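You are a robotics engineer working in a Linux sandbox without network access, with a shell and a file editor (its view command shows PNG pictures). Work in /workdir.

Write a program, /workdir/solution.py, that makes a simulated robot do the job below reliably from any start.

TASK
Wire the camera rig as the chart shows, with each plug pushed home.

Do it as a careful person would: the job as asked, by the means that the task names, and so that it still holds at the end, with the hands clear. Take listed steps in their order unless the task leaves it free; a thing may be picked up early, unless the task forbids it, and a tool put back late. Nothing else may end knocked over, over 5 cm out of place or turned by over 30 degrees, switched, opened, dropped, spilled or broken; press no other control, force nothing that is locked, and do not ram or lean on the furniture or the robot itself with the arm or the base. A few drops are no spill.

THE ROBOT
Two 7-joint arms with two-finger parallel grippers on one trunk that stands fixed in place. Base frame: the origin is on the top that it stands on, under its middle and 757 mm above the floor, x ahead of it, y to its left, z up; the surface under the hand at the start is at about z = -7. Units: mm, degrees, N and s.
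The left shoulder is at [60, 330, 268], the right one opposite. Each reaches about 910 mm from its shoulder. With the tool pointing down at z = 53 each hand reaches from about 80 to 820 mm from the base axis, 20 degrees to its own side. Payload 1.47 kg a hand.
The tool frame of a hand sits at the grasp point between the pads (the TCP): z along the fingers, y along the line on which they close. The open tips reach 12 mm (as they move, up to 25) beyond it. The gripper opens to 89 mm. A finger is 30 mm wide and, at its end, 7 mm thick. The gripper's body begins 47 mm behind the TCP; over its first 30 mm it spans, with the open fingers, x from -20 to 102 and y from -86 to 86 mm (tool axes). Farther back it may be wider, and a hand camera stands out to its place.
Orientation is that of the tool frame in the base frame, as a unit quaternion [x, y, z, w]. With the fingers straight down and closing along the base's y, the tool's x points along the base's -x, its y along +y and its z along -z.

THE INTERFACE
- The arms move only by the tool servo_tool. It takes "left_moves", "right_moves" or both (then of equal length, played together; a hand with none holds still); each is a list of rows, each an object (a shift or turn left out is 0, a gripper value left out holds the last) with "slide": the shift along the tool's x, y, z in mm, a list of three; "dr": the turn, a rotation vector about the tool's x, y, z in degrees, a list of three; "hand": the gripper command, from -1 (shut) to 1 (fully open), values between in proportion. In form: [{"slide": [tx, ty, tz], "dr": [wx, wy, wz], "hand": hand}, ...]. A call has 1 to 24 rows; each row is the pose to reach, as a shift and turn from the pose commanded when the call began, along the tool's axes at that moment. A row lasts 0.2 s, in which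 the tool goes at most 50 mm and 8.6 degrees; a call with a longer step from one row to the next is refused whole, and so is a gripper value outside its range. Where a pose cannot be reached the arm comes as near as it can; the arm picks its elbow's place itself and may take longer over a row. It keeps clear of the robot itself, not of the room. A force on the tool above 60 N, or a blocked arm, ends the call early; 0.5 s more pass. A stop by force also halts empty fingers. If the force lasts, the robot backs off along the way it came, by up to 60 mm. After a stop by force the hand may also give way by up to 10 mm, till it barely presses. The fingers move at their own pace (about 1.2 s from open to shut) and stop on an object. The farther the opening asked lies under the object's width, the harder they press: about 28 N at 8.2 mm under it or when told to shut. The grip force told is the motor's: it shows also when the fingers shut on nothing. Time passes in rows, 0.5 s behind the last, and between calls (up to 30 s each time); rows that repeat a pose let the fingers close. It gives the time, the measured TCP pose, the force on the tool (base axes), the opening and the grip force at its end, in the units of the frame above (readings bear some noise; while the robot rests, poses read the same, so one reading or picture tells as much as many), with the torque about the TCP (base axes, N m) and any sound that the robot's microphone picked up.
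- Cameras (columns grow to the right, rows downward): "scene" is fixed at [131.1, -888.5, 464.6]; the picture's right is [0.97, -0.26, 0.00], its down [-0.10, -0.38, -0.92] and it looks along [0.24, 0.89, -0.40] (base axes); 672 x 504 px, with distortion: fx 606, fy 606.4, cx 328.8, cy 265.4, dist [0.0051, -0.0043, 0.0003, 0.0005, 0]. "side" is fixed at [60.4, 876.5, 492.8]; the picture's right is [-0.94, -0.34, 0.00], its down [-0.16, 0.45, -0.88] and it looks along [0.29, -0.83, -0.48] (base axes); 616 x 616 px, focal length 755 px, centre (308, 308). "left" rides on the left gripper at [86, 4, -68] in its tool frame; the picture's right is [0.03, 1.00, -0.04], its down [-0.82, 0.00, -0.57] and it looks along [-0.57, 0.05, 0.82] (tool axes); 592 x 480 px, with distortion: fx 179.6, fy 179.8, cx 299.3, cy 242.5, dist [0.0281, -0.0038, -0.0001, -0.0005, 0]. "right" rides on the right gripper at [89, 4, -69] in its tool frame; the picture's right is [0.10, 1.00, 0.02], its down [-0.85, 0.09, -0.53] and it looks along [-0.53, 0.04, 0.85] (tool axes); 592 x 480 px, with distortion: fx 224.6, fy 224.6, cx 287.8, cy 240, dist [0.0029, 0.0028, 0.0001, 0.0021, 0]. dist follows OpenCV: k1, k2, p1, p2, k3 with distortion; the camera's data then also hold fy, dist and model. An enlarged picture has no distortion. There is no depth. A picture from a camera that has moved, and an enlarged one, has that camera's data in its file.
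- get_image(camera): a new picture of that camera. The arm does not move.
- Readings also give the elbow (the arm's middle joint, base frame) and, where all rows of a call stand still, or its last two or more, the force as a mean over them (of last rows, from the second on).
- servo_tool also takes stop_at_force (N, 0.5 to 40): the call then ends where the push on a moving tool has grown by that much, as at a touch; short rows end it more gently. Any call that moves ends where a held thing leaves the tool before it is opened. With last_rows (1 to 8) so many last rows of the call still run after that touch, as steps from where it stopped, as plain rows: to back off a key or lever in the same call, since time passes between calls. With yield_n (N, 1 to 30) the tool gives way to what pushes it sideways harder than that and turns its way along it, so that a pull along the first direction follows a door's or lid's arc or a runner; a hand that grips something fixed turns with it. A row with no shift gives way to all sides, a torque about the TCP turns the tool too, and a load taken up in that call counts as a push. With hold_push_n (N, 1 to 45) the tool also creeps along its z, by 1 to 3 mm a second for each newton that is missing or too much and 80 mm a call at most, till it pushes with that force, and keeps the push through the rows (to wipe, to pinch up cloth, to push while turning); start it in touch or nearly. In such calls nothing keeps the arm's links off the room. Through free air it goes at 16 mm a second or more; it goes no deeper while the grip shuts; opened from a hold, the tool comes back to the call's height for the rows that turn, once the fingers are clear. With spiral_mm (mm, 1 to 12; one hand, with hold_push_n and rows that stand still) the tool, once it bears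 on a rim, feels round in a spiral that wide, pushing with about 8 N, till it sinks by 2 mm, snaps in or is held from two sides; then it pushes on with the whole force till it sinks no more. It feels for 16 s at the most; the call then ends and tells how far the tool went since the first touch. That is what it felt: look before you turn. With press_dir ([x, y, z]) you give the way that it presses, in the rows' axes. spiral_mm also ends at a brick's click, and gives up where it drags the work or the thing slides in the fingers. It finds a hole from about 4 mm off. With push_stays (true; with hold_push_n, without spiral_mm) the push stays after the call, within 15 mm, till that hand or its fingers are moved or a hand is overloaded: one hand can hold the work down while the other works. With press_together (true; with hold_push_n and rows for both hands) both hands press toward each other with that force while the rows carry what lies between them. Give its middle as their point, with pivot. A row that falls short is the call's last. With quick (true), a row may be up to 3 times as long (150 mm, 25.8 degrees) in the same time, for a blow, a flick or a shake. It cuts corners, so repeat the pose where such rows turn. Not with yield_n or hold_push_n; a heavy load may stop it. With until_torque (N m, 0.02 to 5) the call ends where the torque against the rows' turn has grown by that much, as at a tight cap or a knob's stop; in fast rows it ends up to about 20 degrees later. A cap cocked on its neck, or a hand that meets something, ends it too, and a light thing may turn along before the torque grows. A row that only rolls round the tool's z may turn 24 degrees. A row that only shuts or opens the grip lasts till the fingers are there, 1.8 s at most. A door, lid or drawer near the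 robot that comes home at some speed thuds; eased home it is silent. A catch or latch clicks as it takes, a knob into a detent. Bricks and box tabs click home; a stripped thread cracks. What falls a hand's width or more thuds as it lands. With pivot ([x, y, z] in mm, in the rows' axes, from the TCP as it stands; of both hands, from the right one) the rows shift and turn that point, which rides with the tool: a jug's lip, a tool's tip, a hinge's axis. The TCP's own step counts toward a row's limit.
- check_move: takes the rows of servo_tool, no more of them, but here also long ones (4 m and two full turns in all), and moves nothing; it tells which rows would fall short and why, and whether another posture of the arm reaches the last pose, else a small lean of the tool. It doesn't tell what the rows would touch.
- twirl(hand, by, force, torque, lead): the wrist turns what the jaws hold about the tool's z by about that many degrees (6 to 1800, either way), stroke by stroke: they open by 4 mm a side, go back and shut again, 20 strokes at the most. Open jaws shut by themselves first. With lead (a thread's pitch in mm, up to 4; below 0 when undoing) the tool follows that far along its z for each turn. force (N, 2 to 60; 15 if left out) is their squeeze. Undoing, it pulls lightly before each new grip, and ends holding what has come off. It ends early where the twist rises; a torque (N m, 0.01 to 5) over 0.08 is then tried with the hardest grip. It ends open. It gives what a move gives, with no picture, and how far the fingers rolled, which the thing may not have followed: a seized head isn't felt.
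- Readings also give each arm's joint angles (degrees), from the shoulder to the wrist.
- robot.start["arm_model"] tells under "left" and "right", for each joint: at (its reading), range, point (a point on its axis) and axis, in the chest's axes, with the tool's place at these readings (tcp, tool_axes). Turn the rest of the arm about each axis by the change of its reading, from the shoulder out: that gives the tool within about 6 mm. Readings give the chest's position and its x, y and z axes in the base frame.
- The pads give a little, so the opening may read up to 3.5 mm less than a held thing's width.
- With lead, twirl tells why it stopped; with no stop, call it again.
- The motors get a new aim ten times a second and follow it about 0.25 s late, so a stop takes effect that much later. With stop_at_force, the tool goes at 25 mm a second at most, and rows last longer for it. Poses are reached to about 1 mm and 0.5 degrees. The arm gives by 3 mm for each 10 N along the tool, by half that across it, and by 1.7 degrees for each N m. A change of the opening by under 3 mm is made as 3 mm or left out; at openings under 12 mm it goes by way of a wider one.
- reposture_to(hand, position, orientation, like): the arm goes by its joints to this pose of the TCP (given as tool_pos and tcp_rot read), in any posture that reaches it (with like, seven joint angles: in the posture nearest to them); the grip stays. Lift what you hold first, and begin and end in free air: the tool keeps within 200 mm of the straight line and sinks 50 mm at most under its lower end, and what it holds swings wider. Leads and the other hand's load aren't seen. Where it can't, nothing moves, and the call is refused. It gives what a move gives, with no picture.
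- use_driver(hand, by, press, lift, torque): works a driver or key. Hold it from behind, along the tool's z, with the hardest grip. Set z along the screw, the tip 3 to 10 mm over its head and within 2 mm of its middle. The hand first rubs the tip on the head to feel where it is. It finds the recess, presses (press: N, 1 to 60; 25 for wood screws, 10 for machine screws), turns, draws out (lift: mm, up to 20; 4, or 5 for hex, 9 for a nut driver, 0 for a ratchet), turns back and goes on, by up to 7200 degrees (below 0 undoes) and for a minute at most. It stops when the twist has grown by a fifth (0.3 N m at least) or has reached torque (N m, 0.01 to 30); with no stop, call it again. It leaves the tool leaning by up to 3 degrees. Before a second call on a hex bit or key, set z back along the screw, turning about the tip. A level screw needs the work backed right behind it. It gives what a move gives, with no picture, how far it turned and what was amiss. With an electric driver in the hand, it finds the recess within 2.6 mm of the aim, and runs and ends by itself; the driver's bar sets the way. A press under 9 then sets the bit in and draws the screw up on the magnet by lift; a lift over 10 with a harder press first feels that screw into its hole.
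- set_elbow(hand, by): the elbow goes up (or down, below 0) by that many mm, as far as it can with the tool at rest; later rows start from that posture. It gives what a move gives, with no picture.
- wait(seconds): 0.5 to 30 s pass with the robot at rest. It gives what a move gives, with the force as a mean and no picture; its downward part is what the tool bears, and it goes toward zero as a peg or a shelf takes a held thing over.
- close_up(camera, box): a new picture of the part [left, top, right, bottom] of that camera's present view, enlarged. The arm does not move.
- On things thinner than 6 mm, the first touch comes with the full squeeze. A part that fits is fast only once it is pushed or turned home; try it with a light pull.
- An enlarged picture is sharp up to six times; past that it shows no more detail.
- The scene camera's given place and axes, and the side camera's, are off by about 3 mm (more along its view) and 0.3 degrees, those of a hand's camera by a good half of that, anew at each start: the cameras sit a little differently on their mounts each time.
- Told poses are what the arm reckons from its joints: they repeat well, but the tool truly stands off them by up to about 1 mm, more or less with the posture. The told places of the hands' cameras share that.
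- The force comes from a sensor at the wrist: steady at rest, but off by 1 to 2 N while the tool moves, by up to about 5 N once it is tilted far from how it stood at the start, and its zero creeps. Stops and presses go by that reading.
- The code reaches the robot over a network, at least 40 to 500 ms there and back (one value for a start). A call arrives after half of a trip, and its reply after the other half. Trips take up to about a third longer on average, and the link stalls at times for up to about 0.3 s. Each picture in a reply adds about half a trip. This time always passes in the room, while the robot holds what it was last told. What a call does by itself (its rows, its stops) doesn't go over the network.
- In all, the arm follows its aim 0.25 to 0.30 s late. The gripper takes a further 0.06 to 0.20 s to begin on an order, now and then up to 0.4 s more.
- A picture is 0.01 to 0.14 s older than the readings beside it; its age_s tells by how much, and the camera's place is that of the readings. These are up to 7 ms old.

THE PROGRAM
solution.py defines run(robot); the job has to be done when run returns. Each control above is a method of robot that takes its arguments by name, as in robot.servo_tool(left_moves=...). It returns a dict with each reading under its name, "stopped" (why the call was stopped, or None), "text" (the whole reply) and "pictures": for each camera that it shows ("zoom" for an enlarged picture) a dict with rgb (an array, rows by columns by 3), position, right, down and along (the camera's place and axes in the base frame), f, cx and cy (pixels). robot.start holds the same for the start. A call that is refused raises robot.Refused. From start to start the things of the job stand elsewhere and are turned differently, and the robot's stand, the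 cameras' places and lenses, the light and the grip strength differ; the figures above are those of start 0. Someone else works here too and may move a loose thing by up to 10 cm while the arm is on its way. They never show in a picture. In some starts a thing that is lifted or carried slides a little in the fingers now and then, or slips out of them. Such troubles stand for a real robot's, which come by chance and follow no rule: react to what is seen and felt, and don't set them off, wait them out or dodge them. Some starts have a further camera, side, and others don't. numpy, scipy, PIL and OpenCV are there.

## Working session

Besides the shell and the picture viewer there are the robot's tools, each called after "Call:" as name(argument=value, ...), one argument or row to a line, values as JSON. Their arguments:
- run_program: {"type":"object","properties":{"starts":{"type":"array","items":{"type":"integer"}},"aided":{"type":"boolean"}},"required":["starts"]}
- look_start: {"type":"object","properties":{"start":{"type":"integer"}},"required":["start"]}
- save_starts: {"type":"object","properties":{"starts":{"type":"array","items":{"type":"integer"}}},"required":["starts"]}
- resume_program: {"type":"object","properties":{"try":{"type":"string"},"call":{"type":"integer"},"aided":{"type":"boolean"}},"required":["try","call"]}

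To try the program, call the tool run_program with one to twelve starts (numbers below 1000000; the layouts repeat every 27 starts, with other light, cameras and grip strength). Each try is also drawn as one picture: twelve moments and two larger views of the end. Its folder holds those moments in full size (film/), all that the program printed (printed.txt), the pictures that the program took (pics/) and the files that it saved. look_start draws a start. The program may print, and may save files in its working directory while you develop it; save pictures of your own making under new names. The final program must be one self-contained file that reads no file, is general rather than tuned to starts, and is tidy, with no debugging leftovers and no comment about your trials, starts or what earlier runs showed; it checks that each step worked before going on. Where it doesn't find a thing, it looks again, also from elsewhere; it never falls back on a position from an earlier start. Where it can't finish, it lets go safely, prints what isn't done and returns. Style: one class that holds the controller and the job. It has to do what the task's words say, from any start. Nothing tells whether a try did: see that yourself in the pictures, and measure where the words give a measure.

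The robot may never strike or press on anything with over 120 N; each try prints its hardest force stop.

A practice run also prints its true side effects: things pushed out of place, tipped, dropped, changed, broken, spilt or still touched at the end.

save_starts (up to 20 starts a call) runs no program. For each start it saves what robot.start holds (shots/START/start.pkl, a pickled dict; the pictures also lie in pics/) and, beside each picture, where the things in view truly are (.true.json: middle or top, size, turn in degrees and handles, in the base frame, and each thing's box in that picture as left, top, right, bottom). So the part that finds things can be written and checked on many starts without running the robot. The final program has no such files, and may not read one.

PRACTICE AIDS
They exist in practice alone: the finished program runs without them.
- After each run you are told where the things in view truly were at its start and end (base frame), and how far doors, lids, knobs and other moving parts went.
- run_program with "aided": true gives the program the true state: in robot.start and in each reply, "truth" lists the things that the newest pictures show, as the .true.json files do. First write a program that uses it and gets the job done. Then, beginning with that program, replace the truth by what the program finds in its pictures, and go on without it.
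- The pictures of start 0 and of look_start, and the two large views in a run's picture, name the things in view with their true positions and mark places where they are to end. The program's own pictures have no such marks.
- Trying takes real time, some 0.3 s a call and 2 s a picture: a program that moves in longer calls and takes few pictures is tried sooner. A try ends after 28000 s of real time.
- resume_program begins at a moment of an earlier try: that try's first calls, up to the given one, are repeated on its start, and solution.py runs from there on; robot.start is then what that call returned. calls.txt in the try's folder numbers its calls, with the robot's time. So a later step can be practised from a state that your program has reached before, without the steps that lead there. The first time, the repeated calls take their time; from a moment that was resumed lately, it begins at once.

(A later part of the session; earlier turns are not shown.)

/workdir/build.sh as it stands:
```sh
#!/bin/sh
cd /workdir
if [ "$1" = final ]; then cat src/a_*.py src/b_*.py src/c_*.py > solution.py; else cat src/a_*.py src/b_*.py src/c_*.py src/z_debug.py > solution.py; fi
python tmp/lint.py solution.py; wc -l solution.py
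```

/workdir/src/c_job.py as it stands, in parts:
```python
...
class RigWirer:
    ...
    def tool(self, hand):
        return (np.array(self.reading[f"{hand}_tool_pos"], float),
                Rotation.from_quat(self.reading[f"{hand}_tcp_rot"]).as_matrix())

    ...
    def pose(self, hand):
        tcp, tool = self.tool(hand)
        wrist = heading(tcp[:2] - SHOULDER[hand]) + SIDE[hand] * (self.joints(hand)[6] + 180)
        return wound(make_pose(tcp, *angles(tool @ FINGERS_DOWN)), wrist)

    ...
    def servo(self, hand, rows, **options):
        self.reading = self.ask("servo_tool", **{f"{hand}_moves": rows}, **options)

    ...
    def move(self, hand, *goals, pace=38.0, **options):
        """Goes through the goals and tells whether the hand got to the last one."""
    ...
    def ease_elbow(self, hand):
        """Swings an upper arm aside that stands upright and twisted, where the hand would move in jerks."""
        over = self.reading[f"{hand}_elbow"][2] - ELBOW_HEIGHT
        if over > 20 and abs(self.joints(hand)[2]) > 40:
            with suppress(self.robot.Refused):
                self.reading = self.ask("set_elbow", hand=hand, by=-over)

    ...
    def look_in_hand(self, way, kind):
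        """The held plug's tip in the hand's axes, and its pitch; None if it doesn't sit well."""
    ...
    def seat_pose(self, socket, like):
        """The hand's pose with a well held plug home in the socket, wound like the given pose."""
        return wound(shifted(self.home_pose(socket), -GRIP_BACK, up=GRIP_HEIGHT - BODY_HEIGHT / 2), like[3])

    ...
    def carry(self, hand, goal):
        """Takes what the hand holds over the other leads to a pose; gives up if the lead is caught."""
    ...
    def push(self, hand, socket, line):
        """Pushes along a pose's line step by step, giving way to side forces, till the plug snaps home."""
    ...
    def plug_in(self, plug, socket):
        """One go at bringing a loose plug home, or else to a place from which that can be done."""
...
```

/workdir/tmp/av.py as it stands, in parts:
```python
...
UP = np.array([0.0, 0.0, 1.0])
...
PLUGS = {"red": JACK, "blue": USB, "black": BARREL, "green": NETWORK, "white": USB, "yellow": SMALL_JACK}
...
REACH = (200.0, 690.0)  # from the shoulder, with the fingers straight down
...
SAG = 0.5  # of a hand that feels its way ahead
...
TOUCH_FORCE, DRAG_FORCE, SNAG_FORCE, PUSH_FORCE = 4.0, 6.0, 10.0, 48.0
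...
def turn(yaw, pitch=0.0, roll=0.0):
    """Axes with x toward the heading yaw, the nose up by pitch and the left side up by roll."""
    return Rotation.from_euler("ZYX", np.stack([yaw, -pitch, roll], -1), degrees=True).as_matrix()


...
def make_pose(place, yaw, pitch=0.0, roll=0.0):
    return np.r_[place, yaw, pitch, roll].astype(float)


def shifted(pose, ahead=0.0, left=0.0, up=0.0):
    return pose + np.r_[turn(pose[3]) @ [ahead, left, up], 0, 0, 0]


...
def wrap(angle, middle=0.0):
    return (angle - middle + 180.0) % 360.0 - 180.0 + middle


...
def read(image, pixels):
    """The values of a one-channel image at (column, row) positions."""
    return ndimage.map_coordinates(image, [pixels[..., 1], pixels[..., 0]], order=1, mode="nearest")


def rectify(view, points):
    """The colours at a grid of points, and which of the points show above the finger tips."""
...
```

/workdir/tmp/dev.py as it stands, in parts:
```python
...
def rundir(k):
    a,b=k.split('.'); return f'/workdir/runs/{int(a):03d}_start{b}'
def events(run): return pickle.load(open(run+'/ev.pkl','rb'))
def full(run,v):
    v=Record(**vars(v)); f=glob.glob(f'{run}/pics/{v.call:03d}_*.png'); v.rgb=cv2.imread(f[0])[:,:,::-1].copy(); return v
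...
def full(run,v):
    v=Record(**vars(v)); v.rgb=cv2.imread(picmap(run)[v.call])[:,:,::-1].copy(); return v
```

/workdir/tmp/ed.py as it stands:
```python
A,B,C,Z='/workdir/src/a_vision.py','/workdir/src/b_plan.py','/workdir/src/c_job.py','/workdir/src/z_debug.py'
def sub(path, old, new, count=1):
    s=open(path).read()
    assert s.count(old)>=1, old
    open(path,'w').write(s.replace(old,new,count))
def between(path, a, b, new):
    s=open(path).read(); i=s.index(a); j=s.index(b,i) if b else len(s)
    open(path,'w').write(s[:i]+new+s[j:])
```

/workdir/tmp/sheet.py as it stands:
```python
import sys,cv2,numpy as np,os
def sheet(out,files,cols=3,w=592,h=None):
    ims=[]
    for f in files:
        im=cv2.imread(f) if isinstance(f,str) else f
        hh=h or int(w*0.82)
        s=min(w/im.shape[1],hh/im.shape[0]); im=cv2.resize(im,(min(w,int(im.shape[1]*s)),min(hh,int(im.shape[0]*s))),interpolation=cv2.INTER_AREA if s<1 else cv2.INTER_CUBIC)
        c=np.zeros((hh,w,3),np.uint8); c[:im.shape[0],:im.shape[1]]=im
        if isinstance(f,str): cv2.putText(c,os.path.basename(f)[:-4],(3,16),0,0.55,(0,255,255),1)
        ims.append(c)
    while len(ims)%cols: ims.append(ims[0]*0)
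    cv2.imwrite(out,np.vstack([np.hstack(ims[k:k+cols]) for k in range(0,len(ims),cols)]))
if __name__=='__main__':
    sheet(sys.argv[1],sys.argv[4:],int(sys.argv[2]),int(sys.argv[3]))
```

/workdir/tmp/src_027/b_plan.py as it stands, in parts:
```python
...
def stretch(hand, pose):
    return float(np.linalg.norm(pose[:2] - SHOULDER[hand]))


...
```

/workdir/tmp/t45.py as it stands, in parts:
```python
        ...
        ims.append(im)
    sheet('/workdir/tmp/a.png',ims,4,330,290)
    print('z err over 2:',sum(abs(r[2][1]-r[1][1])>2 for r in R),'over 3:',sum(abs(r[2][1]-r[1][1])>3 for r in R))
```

```bash
cd /workdir && cat > tmp/e51.py <<'E'
exec(open('/workdir/tmp/ed.py').read())
between(C,"    def insert(self","    def plug_in(self",'''    def feel_in(self, hand, socket, held):
        """Sets the held plug's tip on the socket, feels it in and pushes; backs out if it doesn't snap home."""
        yaw, pitch = wrap(self.yaw, self.pose(hand)[3]), 0.0 if -7 < held.pitch < 3 else max(-held.pitch, -6)
        mouth = make_pose(socket.place + SAG * UP - turn(yaw, pitch) @ held.tip, yaw, pitch)
        self.move(hand, shifted(mouth, -6), pace=10.0, stop_at_force=SNAG_FORCE)
        self.ease_elbow(hand)
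        if not self.move(hand, shifted(mouth, -4), shifted(mouth, 5), pace=1.0, stop_at_force=TOUCH_FORCE):
            inward = turn(self.yaw)[:, 0] @ self.tool(hand)[1]
            self.servo(hand, [{}] * 3, hold_push_n=DRAG_FORCE, spiral_mm=4, press_dir=inward.tolist())
        if not self.push(hand, socket, mouth):
            self.move(hand, shifted(self.pose(hand), -PLUGS[socket.colour].pin - 5), pace=5.0)
        return self.snapped

    def insert(self, way, socket):
        """Brings the held plug before the socket, measures it there and tries to get it home."""
        hand, kind, seat = way.hand, PLUGS[socket.colour], self.seat_pose(socket, way.grip)
        stages = [shifted(seat, -kind.pin - back) for back in (55, 45, 35, 25, 15)]
        stage = next((pose for pose in stages if stretch(hand, pose) > REACH[0]), stages[-1])
        if not self.carry(hand, stage):
            return False
        for aside, up in ((10, -10), (-10, 8), (0, 0)):
            held = self.look_in_hand(way, kind)
            if held is not None and self.feel_in(hand, socket, held):
                return True
            self.move(hand, stage, shifted(stage, 0, aside, up), pace=5.0, stop_at_force=SNAG_FORCE)
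        return False

''')
E
python tmp/e51.py; ./build.sh
```

```text
1633 solution.py
```

```bash
cd /workdir && rm -rf tmp/src_028 && cp -r src tmp/src_028
```

```text
(no output)
```

Call:
run_program(
  starts=[129,156,167,194,132,122,141,221,135,125,130,131],
)

```text
start 129: the program ran to its end; ended at 1169 s after 618 calls; force stops 0; side effects: none; picture: runs/028_start129/film.png
truly, at the start (base frame, mm): red lead middle [340.0, 314.0, -4.0]; red plug middle [488.0, 377.0, 0.0], turned -83.0 degrees; red plug middle [442.0, 229.0, 0.0], turned -111.0 degrees; blue lead middle [297.0, 506.0, -4.0]; blue plug middle [415.0, 456.0, 0.0], turned -133.0 degrees; blue plug middle [378.0, 428.0, 0.0], turned -107.0 degrees; black lead middle [294.0, 148.0, -4.0]; black plug middle [419.0, 182.0, 0.0], turned -94.0 degrees; black plug middle [401.0, 144.0, 0.0], turned -62.0 degrees; green lead middle [253.0, -34.0, -2.0]; green plug middle [307.0, -126.0, 0.0], turned -102.0 degrees; green plug middle [392.0, -77.0, 0.0], turned -134.0 degrees; white lead middle [307.0, 25.0, -4.0]; white plug middle [396.0, -6.0, 0.0], turned -60.0 degrees; white plug middle [441.0, 72.0, 0.0], turned -69.0 degrees; yellow lead middle [194.0, -218.0, -4.0]
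truly, at the end (base frame, mm): red lead middle [439.0, 360.0, 8.0]; red plug middle [564.0, 482.0, 25.0], turned -99.0 degrees; red plug middle [517.0, 197.0, 25.0], turned -100.0 degrees; blue lead middle [416.0, 284.0, 8.0]; blue plug middle [539.0, 390.0, 25.0], turned -99.0 degrees; blue plug middle [501.0, 159.0, 25.0], turned -99.0 degrees; black lead middle [399.0, 200.0, 7.0]; black plug middle [523.0, 296.0, 25.0], turned -99.0 degrees; black plug middle [495.0, 119.0, 25.0], turned -99.0 degrees; green lead middle [361.0, 6.0, 8.0]; green plug middle [461.0, -99.0, 25.0], turned -99.0 degrees; green plug middle [490.0, 78.0, 25.0], turned -99.0 degrees; white lead middle [360.0, -52.0, 8.0]; white plug middle [444.0, -192.0, 25.0], turned -101.0 degrees; white plug middle [482.0, 38.0, 25.0], turned -99.0 degrees; yellow lead middle [360.0, -125.0, 10.0]
All twelve plugs are home.

start 156: the program ran to its end; ended at 876 s after 415 calls; force stops 0; side effects: none; picture: runs/028_start156/film.png
truly, at the start (base frame, mm): red lead middle [340.0, 314.0, -4.0]; red plug middle [488.0, 377.0, 0.0], turned -83.0 degrees; red plug middle [442.0, 229.0, 0.0], turned -111.0 degrees; blue lead middle [298.0, 507.0, -4.0]; blue plug middle [415.0, 456.0, 0.0], turned -134.0 degrees; blue plug middle [378.0, 428.0, 0.0], turned -106.0 degrees; black lead middle [293.0, 148.0, -4.0]; black plug middle [419.0, 182.0, 0.0], turned -94.0 degrees; black plug middle [400.0, 144.0, 0.0], turned -60.0 degrees; green lead middle [251.0, -36.0, -2.0]; green plug middle [306.0, -125.0, 0.0], turned -99.0 degrees; green plug middle [392.0, -78.0, 0.0], turned -134.0 degrees; white lead middle [310.0, 23.0, -4.0]; white plug middle [391.0, 0.0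, 0.0], turned -52.0 degrees; white plug middle [444.0, 80.0, 0.0], turned -64.0 degrees; yellow lead middle [194.0, -218.0, -4.0]
truly, at the end (base frame, mm): red lead middle [438.0, 359.0, 7.0]; red plug middle [564.0, 482.0, 25.0], turned -99.0 degrees; red plug middle [516.0, 198.0, 25.0], turned -100.0 degrees; blue lead middle [414.0, 291.0, 10.0]; blue plug middle [539.0, 390.0, 25.0], turned -99.0 degrees; blue plug middle [501.0, 159.0, 25.0], turned -100.0 degrees; black lead middle [397.0, 228.0, 8.0]; black plug middle [524.0, 296.0, 25.0], turned -99.0 degrees; black plug middle [495.0, 119.0, 25.0], turned -100.0 degrees; green lead middle [361.0, 8.0, 7.0]; green plug middle [461.0, -99.0, 25.0], turned -99.0 degrees; green plug middle [490.0, 78.0, 25.0], turned -99.0 degrees; white lead middle [360.0, -53.0, 8.0]; white plug middle [444.0, -192.0, 25.0], turned -100.0 degrees; white plug middle [481.0, 38.0, 26.0], turned -98.0 degrees; yellow lead middle [360.0, -125.0, 10.0]
All twelve plugs are home.

start 167: the program ran to its end; ended at 4175 s after 2038 calls; force stops 0; side effects: none; picture: runs/028_start167/film.png
truly, at the start (base frame, mm): red lead middle [288.0, 182.0, -3.0]; red plug middle [399.0, 263.0, 0.0], turned -72.0 degrees; red plug middle [426.0, 180.0, 0.0], turned -72.0 degrees; blue lead middle [228.0, 275.0, -3.0]; blue plug middle [270.0, 403.0, 0.0], turned -46.0 degrees; blue plug middle [359.0, 307.0, 0.0], turned -37.0 degrees; black lead middle [294.0, 51.0, -2.0]; black plug middle [440.0, 104.0, 0.0], turned -80.0 degrees; black plug middle [376.0, 25.0, 0.0], turned -63.0 degrees; green lead middle [308.0, -255.0, -3.0]; green plug middle [437.0, -237.0, 0.0], turned -62.0 degrees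; green plug middle [396.0, -159.0, 0.0], turned -62.0 degrees; white lead middle [278.0, 40.0, 0.0]; white plug middle [371.0, -51.0, 0.0], turned -106.0 degrees; white plug middle [414.0, 78.0, 0.0], turned -91.0 degrees; yellow lead middle [266.0, -407.0, -3.0]
truly, at the end (base frame, mm): red lead middle [386.0, 248.0, 11.0]; red plug middle [460.0, 418.0, 26.0], turned -86.0 degrees; red plug middle [477.0, 131.0, 26.0], turned -86.0 degrees; blue lead middle [366.0, 204.0, 20.0]; blue plug middle [456.0, 323.0, 26.0], turned -86.0 degrees; blue plug middle [470.0, 89.0, 25.0], turned -86.0 degrees; black lead middle [340.0, 83.0, 10.0]; black plug middle [374.0, 142.0, 0.0], turned -61.0 degrees; black plug middle [473.0, 48.0, 26.0], turned -79.0 degrees; green lead middle [403.0, -142.0, 8.0]; green plug middle [488.0, -170.0, 26.0], turned -88.0 degrees; green plug middle [477.0, 8.0, 26.0], turned -84.0 degrees; white lead middle [405.0, -106.0, 17.0]; white plug middle [492.0, -264.0, 26.0], turned -91.0 degrees; white plug middle [477.0, -31.0, 26.0], turned -91.0 degrees; yellow lead middle [395.0, -223.0, 11.0]
Not done: no plug is home in POWER.

start 194: the program ran to its end; ended at 1628 s after 808 calls; force stops 0; side effects: none; picture: runs/028_start194/film.png
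truly, at the start (base frame, mm): red lead middle [288.0, 182.0, -3.0]; red plug middle [399.0, 264.0, 0.0], turned -72.0 degrees; red plug middle [425.0, 180.0, 0.0], turned -72.0 degrees; blue lead middle [227.0, 274.0, -3.0]; blue plug middle [269.0, 403.0, 0.0], turned -46.0 degrees; blue plug middle [358.0, 306.0, 0.0], turned -35.0 degrees; black lead middle [295.0, 51.0, -2.0]; black plug middle [443.0, 106.0, 0.0], turned -80.0 degrees; black plug middle [367.0, 35.0, 0.0], turned -51.0 degrees; green lead middle [308.0, -255.0, -3.0]; green plug middle [437.0, -237.0, 0.0], turned -62.0 degrees; green plug middle [396.0, -159.0, 0.0], turned -62.0 degrees; white lead middle [277.0, 40.0, 0.0]; white plug middle [369.0, -49.0, 0.0], turned -102.0 degrees; white plug middle [415.0, 79.0, 0.0], turned -91.0 degrees; yellow lead middle [266.0, -407.0, -3.0]
truly, at the end (base frame, mm): red lead middle [365.0, 261.0, 10.0]; red plug middle [459.0, 418.0, 26.0], turned -86.0 degrees; red plug middle [477.0, 131.0, 26.0], turned -86.0 degrees; blue lead middle [361.0, 217.0, 11.0]; blue plug middle [456.0, 323.0, 26.0], turned -86.0 degrees; blue plug middle [470.0, 90.0, 27.0], turned -88.0 degrees; black lead middle [375.0, 93.0, 9.0]; black plug middle [462.0, 228.0, 26.0], turned -86.0 degrees; black plug middle [472.0, 48.0, 25.0], turned -84.0 degrees; green lead middle [381.0, -100.0, 14.0]; green plug middle [488.0, -171.0, 26.0], turned -87.0 degrees; green plug middle [477.0, 8.0, 26.0], turned -84.0 degrees; white lead middle [384.0, -137.0, 17.0]; white plug middle [492.0, -264.0, 26.0], turned -90.0 degrees; white plug middle [478.0, -32.0, 27.0], turned -86.0 degrees; yellow lead middle [394.0, -223.0, 10.0]
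All twelve plugs are home.

start 132: the program ran to its end; ended at 932 s after 435 calls; force stops 0; side effects: none; picture: runs/028_start132/film.png
truly, at the start (base frame, mm): red lead middle [273.0, 199.0, -6.0]; red plug middle [411.0, 203.0, -2.0], turned -107.0 degrees; red plug middle [385.0, 119.0, -2.0], turned -107.0 degrees; blue lead middle [328.0, 491.0, -6.0]; blue plug middle [446.0, 418.0, -2.0], turned -124.0 degrees; blue plug middle [345.0, 368.0, -2.0], turned -157.0 degrees; black lead middle [245.0, 113.0, -5.0]; black plug middle [317.0, 176.0, -2.0], turned -111.0 degrees; black plug middle [400.0, 59.0, -2.0], turned -93.0 degrees; green lead middle [143.0, -46.0, -6.0]; green plug middle [223.0, -127.0, -2.0], turned -96.0 degrees; green plug middle [291.0, -40.0, -2.0], turned -111.0 degrees; white lead middle [256.0, -43.0, -3.0]; white plug middle [368.0, -95.0, -2.0], turned -98.0 degrees; white plug middle [380.0, -8.0, -2.0], turned -98.0 degrees; yellow lead middle [88.0, -207.0, -6.0]
truly, at the end (base frame, mm): red lead middle [409.0, 304.0, 7.0]; red plug middle [539.0, 412.0, 25.0], turned -104.0 degrees; red plug middle [467.0, 137.0, 25.0], turned -105.0 degrees; blue lead middle [376.0, 247.0, 7.0]; blue plug middle [506.0, 323.0, 25.0], turned -105.0 degrees; blue plug middle [447.0, 99.0, 25.0], turned -106.0 degrees; black lead middle [347.0, 174.0, 6.0]; black plug middle [482.0, 231.0, 24.0], turned -104.0 degrees; black plug middle [436.0, 58.0, 24.0], turned -105.0 degrees; green lead middle [289.0, -42.0, 6.0]; green plug middle [380.0, -155.0, 24.0], turned -107.0 degrees; green plug middle [426.0, 16.0, 24.0], turned -104.0 degrees; white lead middle [280.0, -116.0, 9.0]; white plug middle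 [355.0, -247.0, 25.0], turned -105.0 degrees; white plug middle [413.0, -24.0, 24.0], turned -104.0 degrees; yellow lead middle [272.0, -177.0, 12.0]
All twelve plugs are home.

start 122: the program ran to its end; ended at 1337 s after 601 calls; force stops 0; side effects: none; picture: runs/028_start122/film.png
truly, at the start (base frame, mm): red lead middle [350.0, 127.0, -7.0]; red plug middle [471.0, 115.0, -4.0], turned -113.0 degrees; red plug middle [466.0, 54.0, -4.0], turned -141.0 degrees; blue lead middle [359.0, 272.0, -7.0]; blue plug middle [482.0, 340.0, -4.0], turned -73.0 degrees; blue plug middle [476.0, 236.0, -4.0], turned -85.0 degrees; black lead middle [283.0, -33.0, -5.0]; black plug middle [412.0, 0.0, -4.0], turned -89.0 degrees; black plug middle [394.0, -46.0, -3.0], turned -78.0 degrees; green lead middle [233.0, -282.0, -7.0]; green plug middle [312.0, -324.0, -4.0], turned -79.0 degrees; green plug middle [368.0, -325.0, -4.0], turned -126.0 degrees; white lead middle [299.0, -80.0, -6.0]; white plug middle [425.0, -116.0, -4.0], turned -95.0 degrees; white plug middle [411.0, -77.0, -4.0], turned -103.0 degrees; yellow lead middle [207.0, -525.0, -7.0]
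truly, at the end (base frame, mm): red lead middle [407.0, 100.0, 8.0]; red plug middle [531.0, 235.0, 23.0], turned -98.0 degrees; red plug middle [489.0, -46.0, 23.0], turned -99.0 degrees; blue lead middle [383.0, 46.0, 6.0]; blue plug middle [506.0, 143.0, 24.0], turned -100.0 degrees; blue plug middle [473.0, -86.0, 23.0], turned -99.0 degrees; black lead middle [385.0, 11.0, 4.0]; black plug middle [491.0, 49.0, 23.0], turned -99.0 degrees; black plug middle [465.0, -128.0, 23.0], turned -98.0 degrees; green lead middle [338.0, -227.0, 4.0]; green plug middle [436.0, -347.0, 23.0], turned -100.0 degrees; green plug middle [462.0, -170.0, 23.0], turned -101.0 degrees; white lead middle [333.0, -300.0, 6.0]; white plug middle [419.0, -439.0, 23.0], turned -103.0 degrees; white plug middle [453.0, -213.0, 23.0], turned -97.0 degrees; yellow lead middle [331.0, -378.0, 8.0]
All twelve plugs are home.

start 141: the program ran to its end; ended at 1158 s after 489 calls; force stops 0; side effects: none; picture: runs/028_start141/film.png
truly, at the start (base frame, mm): red lead middle [207.0, 88.0, -5.0]; red plug middle [351.0, 94.0, -1.0], turned -101.0 degrees; red plug middle [323.0, 57.0, -1.0], turned -85.0 degrees; blue lead middle [176.0, 206.0, -5.0]; blue plug middle [286.0, 285.0, -1.0], turned -73.0 degrees; blue plug middle [278.0, 233.0, -1.0], turned -42.0 degrees; black lead middle [256.0, -95.0, -5.0]; black plug middle [373.0, -72.0, -1.0], turned -95.0 degrees; black plug middle [378.0, -91.0, -1.0], turned -75.0 degrees; green lead middle [301.0, -322.0, -5.0]; green plug middle [424.0, -321.0, -1.0], turned -120.0 degrees; green plug middle [397.0, -251.0, -1.0], turned -54.0 degrees; white lead middle [305.0, -176.0, -5.0]; white plug middle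 [432.0, -204.0, -1.0], turned -83.0 degrees; white plug middle [421.0, -117.0, -1.0], turned -83.0 degrees; yellow lead middle [361.0, -515.0, -5.0]
truly, at the end (base frame, mm): red lead middle [326.0, 142.0, 8.0]; red plug middle [394.0, 310.0, 26.0], turned -75.0 degrees; red plug middle [464.0, 37.0, 26.0], turned -76.0 degrees; blue lead middle [340.0, 125.0, 9.0]; blue plug middle [407.0, 215.0, 26.0], turned -77.0 degrees; blue plug middle [463.0, -6.0, 26.0], turned -80.0 degrees; black lead middle [340.0, 9.0, 8.0]; black plug middle [431.0, 123.0, 26.0], turned -75.0 degrees; black plug middle [475.0, -50.0, 26.0], turned -75.0 degrees; green lead middle [436.0, -220.0, 24.0]; green plug middle [532.0, -264.0, 26.0], turned -75.0 degrees; green plug middle [488.0, -92.0, 26.0], turned -74.0 degrees; white lead middle [421.0, -256.0, 9.0]; white plug middle [554.0, -356.0, 26.0], turned -76.0 degrees; white plug middle [497.0, -134.0, 26.0], turned -76.0 degrees; yellow lead middle [446.0, -334.0, 12.0]
All twelve plugs are home.

start 221: the program ran to its end; ended at 2809 s after 1304 calls; force stops 1, the hardest at 71 N; side effects: none; picture: runs/028_start221/film.png
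truly, at the start (base frame, mm): red lead middle [288.0, 182.0, -3.0]; red plug middle [399.0, 264.0, 0.0], turned -72.0 degrees; red plug middle [425.0, 180.0, 0.0], turned -72.0 degrees; blue lead middle [228.0, 276.0, -3.0]; blue plug middle [270.0, 404.0, 0.0], turned -46.0 degrees; blue plug middle [359.0, 308.0, 0.0], turned -38.0 degrees; black lead middle [294.0, 51.0, -2.0]; black plug middle [439.0, 104.0, 0.0], turned -80.0 degrees; black plug middle [375.0, 25.0, 0.0], turned -63.0 degrees; green lead middle [308.0, -255.0, -3.0]; green plug middle [437.0, -237.0, 0.0], turned -62.0 degrees; green plug middle [396.0, -159.0, 0.0], turned -62.0 degrees; white lead middle [277.0, 40.0, 0.0]; white plug middle [371.0, -50.0, 0.0], turned -106.0 degrees; white plug middle [413.0, 78.0, 0.0], turned -91.0 degrees; yellow lead middle [266.0, -407.0, -3.0]
truly, at the end (base frame, mm): red lead middle [377.0, 246.0, 12.0]; red plug middle [459.0, 418.0, 26.0], turned -86.0 degrees; red plug middle [478.0, 131.0, 26.0], turned -86.0 degrees; blue lead middle [357.0, 208.0, 10.0]; blue plug middle [456.0, 323.0, 26.0], turned -86.0 degrees; blue plug middle [470.0, 90.0, 27.0], turned -87.0 degrees; black lead middle [354.0, 130.0, 9.0]; black plug middle [462.0, 228.0, 26.0], turned -86.0 degrees; black plug middle [473.0, 49.0, 26.0], turned -87.0 degrees; green lead middle [437.0, -67.0, 34.0]; green plug middle [487.0, -171.0, 26.0], turned -86.0 degrees; green plug middle [477.0, 8.0, 27.0], turned -84.0 degrees; white lead middle [402.0, -140.0, 11.0]; white plug middle [492.0, -265.0, 26.0], turned -89.0 degrees; white plug middle [475.0, -31.0, 26.0], turned 90.0 degrees; yellow lead middle [399.0, -224.0, 10.0]
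All twelve plugs are home.

start 135: the program ran to its end; ended at 1087 s after 525 calls; force stops 0; side effects: none; picture: runs/028_start135/film.png
truly, at the start (base frame, mm): red lead middle [125.0, 148.0, -4.0]; red plug middle [198.0, 219.0, -1.0], turned -83.0 degrees; red plug middle [258.0, 219.0, -1.0], turned -51.0 degrees; blue lead middle [234.0, 322.0, -4.0]; blue plug middle [257.0, 426.0, -1.0], turned -44.0 degrees; blue plug middle [336.0, 420.0, -1.0], turned -26.0 degrees; black lead middle [190.0, -8.0, -4.0]; black plug middle [287.0, 83.0, -1.0], turned -42.0 degrees; black plug middle [286.0, 33.0, -1.0], turned -39.0 degrees; green lead middle [190.0, -142.0, -3.0]; green plug middle [277.0, -210.0, -1.0], turned -88.0 degrees; green plug middle [340.0, -85.0, -1.0], turned -78.0 degrees; white lead middle [240.0, -98.0, -4.0]; white plug middle [368.0, -113.0, -1.0], turned -77.0 degrees; white plug middle [348.0, -27.0, -1.0], turned -77.0 degrees; yellow lead middle [265.0, -340.0, -4.0]
truly, at the end (base frame, mm): red lead middle [298.0, 280.0, 11.0]; red plug middle [394.0, 429.0, 26.0], turned -85.0 degrees; red plug middle [416.0, 145.0, 26.0], turned -86.0 degrees; blue lead middle [293.0, 212.0, 9.0]; blue plug middle [391.0, 334.0, 26.0], turned -85.0 degrees; blue plug middle [410.0, 103.0, 26.0], turned -86.0 degrees; black lead middle [292.0, 145.0, 7.0]; black plug middle [399.0, 239.0, 26.0], turned -85.0 degrees; black plug middle [413.0, 61.0, 26.0], turned -85.0 degrees; green lead middle [310.0, -81.0, 8.0]; green plug middle [433.0, -160.0, 26.0], turned -85.0 degrees; green plug middle [418.0, 19.0, 26.0], turned -85.0 degrees; white lead middle [322.0, -145.0, 9.0]; white plug middle [438.0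, -254.0, 26.0], turned -86.0 degrees; white plug middle [420.0, -23.0, 26.0], turned -85.0 degrees; yellow lead middle [338.0, -213.0, 11.0]
All twelve plugs are home.

start 125: the program ran to its end; ended at 1069 s after 485 calls; force stops 0; side effects: none; picture: runs/028_start125/film.png
truly, at the start (base frame, mm): red lead middle [256.0, 215.0, -6.0]; red plug middle [391.0, 237.0, -2.0], turned -110.0 degrees; red plug middle [377.0, 151.0, -2.0], turned -102.0 degrees; blue lead middle [275.0, 331.0, -6.0]; blue plug middle [382.0, 380.0, -2.0], turned -51.0 degrees; blue plug middle [401.0, 308.0, -2.0], turned -89.0 degrees; black lead middle [320.0, -38.0, -5.0]; black plug middle [395.0, 78.0, -2.0], turned -55.0 degrees; black plug middle [451.0, -35.0, -2.0], turned -49.0 degrees; green lead middle [327.0, -166.0, -6.0]; green plug middle [417.0, -270.0, -2.0], turned -136.0 degrees; green plug middle [420.0, -218.0, -2.0], turned -150.0 degrees; white lead middle [302.0, -49.0, -5.0]; white plug middle [423.0, -133.0, -2.0], turned -121.0 degrees; white plug middle [410.0, -34.0, -2.0], turned -106.0 degrees; yellow lead middle [257.0, -431.0, -6.0]
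truly, at the end (base frame, mm): red lead middle [387.0, 230.0, 7.0]; red plug middle [500.0, 371.0, 24.0], turned -93.0 degrees; red plug middle [485.0, 88.0, 24.0], turned -93.0 degrees; blue lead middle [370.0, 167.0, 9.0]; blue plug middle [485.0, 276.0, 24.0], turned -92.0 degrees; blue plug middle [473.0, 46.0, 24.0], turned -94.0 degrees; black lead middle [361.0, 103.0, 6.0]; black plug middle [480.0, 181.0, 24.0], turned -92.0 degrees; black plug middle [471.0, 3.0, 24.0], turned -93.0 degrees; green lead middle [360.0, -111.0, 4.0]; green plug middle [461.0, -218.0, 24.0], turned -93.0 degrees; green plug middle [470.0, -40.0, 24.0], turned -92.0 degrees; white lead middle [353.0, -187.0, 6.0]; white plug middle [454.0, -313.0, 24.0], turned -93.0 degrees; white plug middle [466.0, -82.0, 25.0], turned -92.0 degrees; yellow lead middle [360.0, -260.0, 8.0]
All twelve plugs are home.

start 130: the program ran to its end; ended at 1122 s after 511 calls; force stops 0; side effects: none; picture: runs/028_start130/film.png
truly, at the start (base frame, mm): red lead middle [256.0, 335.0, 2.0]; red plug middle [397.0, 268.0, 6.0], turned -153.0 degrees; red plug middle [287.0, 218.0, 6.0], turned -137.0 degrees; blue lead middle [228.0, 438.0, 2.0]; blue plug middle [348.0, 480.0, 5.0], turned -86.0 degrees; blue plug middle [349.0, 386.0, 5.0], turned -99.0 degrees; black lead middle [263.0, 86.0, 2.0]; black plug middle [381.0, 183.0, 6.0], turned -70.0 degrees; black plug middle [367.0, 66.0, 6.0], turned -54.0 degrees; green lead middle [349.0, -77.0, 2.0]; green plug middle [378.0, -172.0, 5.0], turned -143.0 degrees; green plug middle [451.0, -170.0, 5.0], turned -101.0 degrees; white lead middle [284.0, 7.0, 4.0]; white plug middle [412.0, -10.0, 6.0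], turned -58.0 degrees; white plug middle [378.0, 114.0, 5.0], turned -65.0 degrees; yellow lead middle [318.0, -379.0, 2.0]
truly, at the end (base frame, mm): red lead middle [324.0, 264.0, 21.0]; red plug middle [400.0, 434.0, 32.0], turned -80.0 degrees; red plug middle [449.0, 155.0, 32.0], turned -80.0 degrees; blue lead middle [323.0, 199.0, 12.0]; blue plug middle [407.0, 339.0, 32.0], turned -80.0 degrees; blue plug middle [446.0, 111.0, 32.0], turned -82.0 degrees; black lead middle [325.0, 140.0, 13.0]; black plug middle [424.0, 245.0, 32.0], turned -80.0 degrees; black plug middle [454.0, 69.0, 32.0], turned -81.0 degrees; green lead middle [372.0, -67.0, 11.0]; green plug middle [493.0, -148.0, 32.0], turned -81.0 degrees; green plug middle [463.0, 27.0, 32.0], turned -79.0 degrees; white lead middle [384.0, -125.0, 13.0]; white plug middle [507.0, -242.0, 32.0], turned -82.0 degrees; white plug middle [467.0, -14.0, 32.0], turned -83.0 degrees; yellow lead middle [407.0, -218.0, 16.0]
All twelve plugs are home.

start 131: the program ran to its end; ended at 1087 s after 500 calls; force stops 0; side effects: none; picture: runs/028_start131/film.png
truly, at the start (base frame, mm): red lead middle [258.0, 181.0, -5.0]; red plug middle [356.0, 253.0, -2.0], turned -70.0 degrees; red plug middle [404.0, 200.0, -2.0], turned -82.0 degrees; blue lead middle [232.0, 401.0, -5.0]; blue plug middle [339.0, 486.0, -2.0], turned -67.0 degrees; blue plug middle [361.0, 350.0, -2.0], turned -97.0 degrees; black lead middle [238.0, 58.0, -4.0]; black plug middle [338.0, 140.0, -2.0], turned -70.0 degrees; black plug middle [368.0, 57.0, -1.0], turned -72.0 degrees; green lead middle [236.0, -155.0, -5.0]; green plug middle [351.0, -191.0, -2.0], turned -57.0 degrees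; green plug middle [355.0, -124.0, -2.0], turned -105.0 degrees; white lead middle [289.0, -15.0, -3.0]; white plug middle [407.0, -88.0, -2.0], turned -110.0 degrees; white plug middle [393.0, -28.0, -2.0], turned -124.0 degrees; yellow lead middle [264.0, -328.0, -5.0]
truly, at the end (base frame, mm): red lead middle [358.0, 273.0, 7.0]; red plug middle [452.0, 424.0, 25.0], turned -90.0 degrees; red plug middle [452.0, 141.0, 25.0], turned -90.0 degrees; blue lead middle [335.0, 215.0, 8.0]; blue plug middle [442.0, 328.0, 25.0], turned -90.0 degrees; blue plug middle [442.0, 98.0, 25.0], turned -90.0 degrees; black lead middle [327.0, 142.0, 6.0]; black plug middle [442.0, 233.0, 25.0], turned -89.0 degrees; black plug middle [442.0, 55.0, 24.0], turned -90.0 degrees; green lead middle [327.0, -74.0, 6.0]; green plug middle [444.0, -166.0, 25.0], turned -90.0 degrees; green plug middle [444.0, 11.0, 25.0], turned -88.0 degrees; white lead middle [335.0, -149.0, 5.0]; white plug middle [442.0, -261.0, 25.0], turned -90.0 degrees; white plug middle [442.0, -31.0, 25.0], turned -89.0 degrees; yellow lead middle [344.0, -212.0, 10.0]
All twelve plugs are home.
```

```bash
cd /workdir && cat tmp/odd.sh; cat tmp/show.py; for s in 167; do grep -E "> wire|< fetch|< insert|press_home|choose_order|pop|check_plugs" runs/028_start$s/log.txt | sed -E 's/middle=.*//; s/roll=.*back_out/bo/; s/ +/ /g' | cut -c1-150 | head -120; done
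```

```text
#!/bin/sh
# only the goes that did not run straight through
python /workdir/tmp/brief.py "$@" | grep -E "==|order|^t |MISS|!|reloc|drag|PRESS|pop|thud|EXC|REFUSED|ROLL|gap" | sed -E 's/ gap(-?[0-9.]+)\/\.([0-9]+)/ \1\/\2/g'
exec(open('/workdir/tmp/dev.py').read())
# usage: show.py out cols w h run:call[mode],...   modes: p plan, l labels, f fit, r raw
out,cols,w,h=sys.argv[1],*map(int,sys.argv[2:5]); ims=[]
for a in sys.argv[5:]:
    k,cs=a.split(':'); run=rundir(k); E=events(run)
    for c in cs.split(','):
        mode=c[-1]; n=int(c[:-1])
        if mode=='r':
            n=min(picmap(run),key=lambda c:abs(c-n)); f=picmap(run)[n]; im=cv2.imread(f); im=np.clip(im*min(2.2,90/im.mean()),0,255).astype(np.uint8)
            if 'scene' not in f and 'side' not in f: im=im[::-1,::-1].copy()
        elif mode in 'fg':
            e=min((e for e in E if e['tag']=='fit'),key=lambda e:abs(e['call']-n)); n=e['call']
            im=drawfit(full(run,e['views'][-(mode=='g')]),e['kind'],e['scale'],e['fit'])[::-1,::-1].copy()
        else:
            e=min((e for e in E if e['tag']=='plan' and (e['where']=='overview')==(mode in 'pl')),key=lambda e:abs(e['call']-n)); n=e['call']
            plan,V=replan(run,e); P=[p for c in PLUGS for p in find_plugs(plan,c,e['rig'].scale)]
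            im=drawplan(plan,P if mode in 'pc' else (),V if mode in 'pc' else None)
            if mode=='l':
                for p in P:
                    for q in cells(plan,trace_cord(p)): cv2.circle(im,tuple(q.astype(int).tolist()),1,(255,255,0),-1)
            for L in E:
                if L['tag']=='landing' and L['call']==e['call']:
                    _,pose,op=L['way'][:3]
                    for s in(-1,1):
                        q=cells(plan,placed(pose[[0,1,3]],np.array([[-15.5,s*op/2],[15.5,s*op/2],[15.5,s*(op/2+7)],[-15.5,s*(op/2+7)]])))
                        cv2.polylines(im,[q.astype(np.int32)],True,(0,128,255),1)
            im=up(im)
        s=min(w/im.shape[1],h/im.shape[0]); cv2.putText(im,f'{k}:{n}',(3,int(16/s)),0,0.55/s,(0,255,255),max(1,int(1.3/s))); ims.append(im)
sheet('/workdir/tmp/'+out+'.png',ims,cols,w,h)
[35 45] < choose_order [green, white, black, red, blue, yellow]
[35 45] > wire [green]
[49 68] < fetch {hand=right grip=[ 386.7 -163.2 19. 27.4 0. 0. ] part=body direct=True bo=0 behind=0 drag=False cost=0.40 slide=0.00 
[60 107] < insert True
[77 134] < fetch {hand=right grip=[ 433.1 -241.2 19. -30. 0. 0. ] part=body direct=True bo=0 behind=0 drag=False cost=0.42 slide=0.00 
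[87 161] < insert True
[89 171] > wire [white]
[101 184] < fetch {hand=right grip=[363.6 -48.9 19. -16.1 0. 0. ] part=body direct=True bo=0 behind=0 drag=False cost=0.43 slide=0.00 
[112 218] < insert True
[130 262] < fetch None
[142 288] < fetch {hand=right grip=[ 356.2 -52.9 18. -303.3 0. 0. ] part=cord direct=False bo=147.30 behind=146.30 drag=True cost=15.78 slide=0.00}
[163 341] < fetch {hand=right grip=[ 420. -143.2 18. -303. 0. 0. ] part=cord direct=False bo=0 behind=46.30 drag=False cost=14.15 slide=0.00}
[186 398] < fetch {hand=right grip=[380.7 -35.1 23.5 42.1 -0.2 40.8] part=body direct=True bo=0 behind=0 drag=False cost=0.48 slide=30.00 
[198 421] < insert True
[200 430] > wire [black]
[217 468] < fetch None
[234 504] < fetch None
[245 523] < fetch {hand=left grip=[414. -22.4 18. 70.9 0. 0. ] part=cord direct=False bo=0 behind=46.30 drag=False cost=19.07 slide=0.00}
[264 567] < fetch {hand=right grip=[ 440.6 -108. 18. 34.8 0. 0. ] part=cord direct=False bo=0 behind=56.30 drag=False cost=12.82 slide=0.00}
[284 613] < fetch None
[298 647] < fetch None
[312 679] < fetch None
[312 679] > wire [red]
[325 699] < fetch {hand=left grip=[384. 258.8 19. 18.2 0. 0. ] part=body direct=True bo=0 behind=0 drag=False cost=0.35 slide=0.00 
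[341 725] < insert True
[355 749] < fetch {hand=left grip=[407.9 194. 19. -32.5 0. 0. ] part=body direct=True bo=0 behind=0 drag=False cost=0.41 slide=0.00 
[373 774] < insert True
[375 783] > wire [blue]
[388 798] < fetch {hand=left grip=[355.7 302.2 19. 52.2 0. 0. ] part=body direct=True bo=0 behind=0 drag=False cost=0.36 slide=0.00 
[391 812] < insert False
[407 847] < fetch {hand=left grip=[271.8 390.1 19. 62. 0. 0. ] part=body direct=True bo=0 behind=0 drag=False cost=0.42 slide=0.00 
[415 882] < insert True
[432 909] < fetch {hand=left grip=[403.9 217.2 19. 22. 0. 0. ] part=body direct=True bo=0 behind=0 drag=False cost=0.39 slide=0.00 
[435 919] < insert False
[452 960] < fetch {hand=left grip=[335.8 210. 18. -14.1 0. 0. ] part=cord direct=False bo=92.30 behind=76.30 drag=True cost=6.89 slide=0.00}
[467 990] < fetch {hand=left grip=[293.8 174.3 19. -17.5 0. 0. ] part=body direct=True bo=0 behind=0 drag=False cost=0.30 slide=0.00 
[476 1019] < insert True
[478 1028] > wire [yellow]
[497 1065] < fetch None
[509 1079] < fetch {hand=right grip=[ 395.8 -348.2 19. -20.9 0. 0. ] part=body direct=True bo=0 behind=0 drag=False cost=0.36 slide=0.00 
[520 1095] < insert True
[530 1118] < fetch None
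[542 1143] < fetch {hand=left grip=[313.6 -97.2 18. 79.8 0. 0. ] part=cord direct=False bo=76.80 behind=66.30 drag=False cost=11.99 slide=0.00}
[563 1192] < fetch {hand=right grip=[ 409.5 -121.5 19. 44.4 0. 0. ] part=body direct=True bo=0 behind=0 drag=False cost=0.62 slide=0.00 
[577 1212] < insert True
[603 1250] < check_plugs None
[603 1250] > wire [green]
[603 1250] > wire [white]
[603 1250] > wire [black]
[616 1268] < fetch {hand=left grip=[405.5 -5. 26.2 63.9 -18.1 0. ] part=body direct=True bo=27.50 behind=0 drag=False cost=0.56 slide=25.00 
[629 1301] < insert True
[655 1354] < fetch None
[671 1386] < fetch None
[702 1453] < fetch None
[727 1506] < fetch None
[757 1572] < fetch None
[787 1640] < fetch None
[823 1714] < fetch None
[823 1714] > wire [red]
[823 1714] > wire [blue]
[823 1714] > wire [yellow]
[849 1744] < check_plugs None
[849 1744] > wire [green]
[849 1744] > wire [white]
[849 1744] > wire [black]
[881 1805] < fetch None
[925 1889] < fetch None
[948 1927] < fetch None
[984 1996] < fetch None
[1000 2028] < fetch None
[1049 2135] < fetch None
[1100 2259] < fetch None
[1100 2259] > wire [red]
[1100 2259] > wire [blue]
[1100 2259] > wire [yellow]
[1126 2290] < check_plugs None
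[1126 2290] > wire [green]
[1126 2290] > wire [white]
[1126 2290] > wire [black]
[1149 2333] < fetch None
[1216 2498] < fetch None
[1231 2525] < fetch None
[1295 2680] < fetch None
[1356 2825] < fetch None
[1398 2909] < fetch None
[1412 2931] < fetch {hand=right grip=[340. -27.6 18. 17.2 0. 0. ] part=cord direct=False bo=142.80 behind=156.30 drag=True cost=22.31 slide=-0.00}
[1419 2956] > wire [red]
[1419 2956] > wire [blue]
[1419 2956] > wire [yellow]
[1445 2987] < check_plugs None
[1445 2987] > wire [green]
[1445 2987] > wire [white]
[1445 2987] > wire [black]
[1465 3030] < fetch None
[1483 3061] < fetch {hand=left grip=[350.5 40.8 18. -28.7 0. 0. ] part=cord direct=False bo=0 behind=76.30 drag=True cost=9.51 slide=-0.00}
[1501 3092] < fetch {hand=left grip=[384.2 87. 24.2 -51.6 -7.3 0. ] part=body direct=True bo=0 behind=0 drag=False cost=0.69 slide=-0.00 
[1545 3154] < insert False
[1570 3213] < fetch {hand=left grip=[348.1 120.9 19. 17.5 0. 0. ] part=body direct=True bo=27.50 behind=0 drag=False cost=0.37 slide=0.00 
[1574 3223] < insert False
[1590 3262] < fetch None
[1681 3503] < fetch None
[1717 3580] < fetch None
[1717 3580] > wire [red]
[1717 3580] > wire [blue]
[1717 3580] > wire [yellow]
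[1744 3616] > press_home [{name=USB 1 colour=blue place=[486.7 90.1 27.4] filled=True}, 0.00]
[1764 3647] < check_plugs None
[1764 3647] > wire [green]
[1764 3647] > wire [white]
[1764 3647] > wire [black]
[1779 3675] < fetch None
[1803 3723] < fetch None
[1840 3798] < fetch None
[1881 3876] < fetch None
[1982 4072] < fetch None
[1996 4104] < fetch None
[2011 4139] < fetch None
[2011 4139] > wire [red]
[2011 4139] > wire [blue]
[2011 4139] > wire [yellow]
```

```bash
cd /workdir && cat > tmp/crop.py <<'E'
exec(open('/workdir/tmp/dev.py').read())
# usage: crop.py run calls(,) x0 x1 y0 y1 cols step : overview plans, cropped to a base-frame window
k=sys.argv[1]; run=rundir(k); E=events(run); x0,x1,y0,y1,cols=map(int,sys.argv[3:8]); step=float(sys.argv[8]); ims=[]
for c in sys.argv[2].split(','):
    n=int(c); S=[e for e in E if e['tag']=='plan' and e['where']=='overview' and e['call']<=n][-2:]
    x,y=np.meshgrid(np.arange(x1,x0,-step),np.arange(y1,y0,-step),indexing='ij'); P=np.stack([x,y,0*x+S[-1]['rig'].origin[2]+5],-1)
    im=np.zeros(P.shape,np.uint8)
    for e in S:
        if S[-1]['call']-e['call']>8: continue
        for v in e['views']:
            col,s=rectify(full(run,v),P)
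            if s.any(): im[s]=np.clip(col[s][:,::-1]*1.5,0,255)
    cv2.putText(im,f"{k}:{S[-1]['call']}",(3,14),0,0.5,(0,255,255),1); ims.append(im)
sheet('/workdir/tmp/a.png',ims,cols,ims[0].shape[1],ims[0].shape[0])
E
python tmp/crop.py 28.167 35,98,124,155,178,212,258,280,310,612,650,1460 230 520 -260 240 3 1.0
```

```text
(no output)
```

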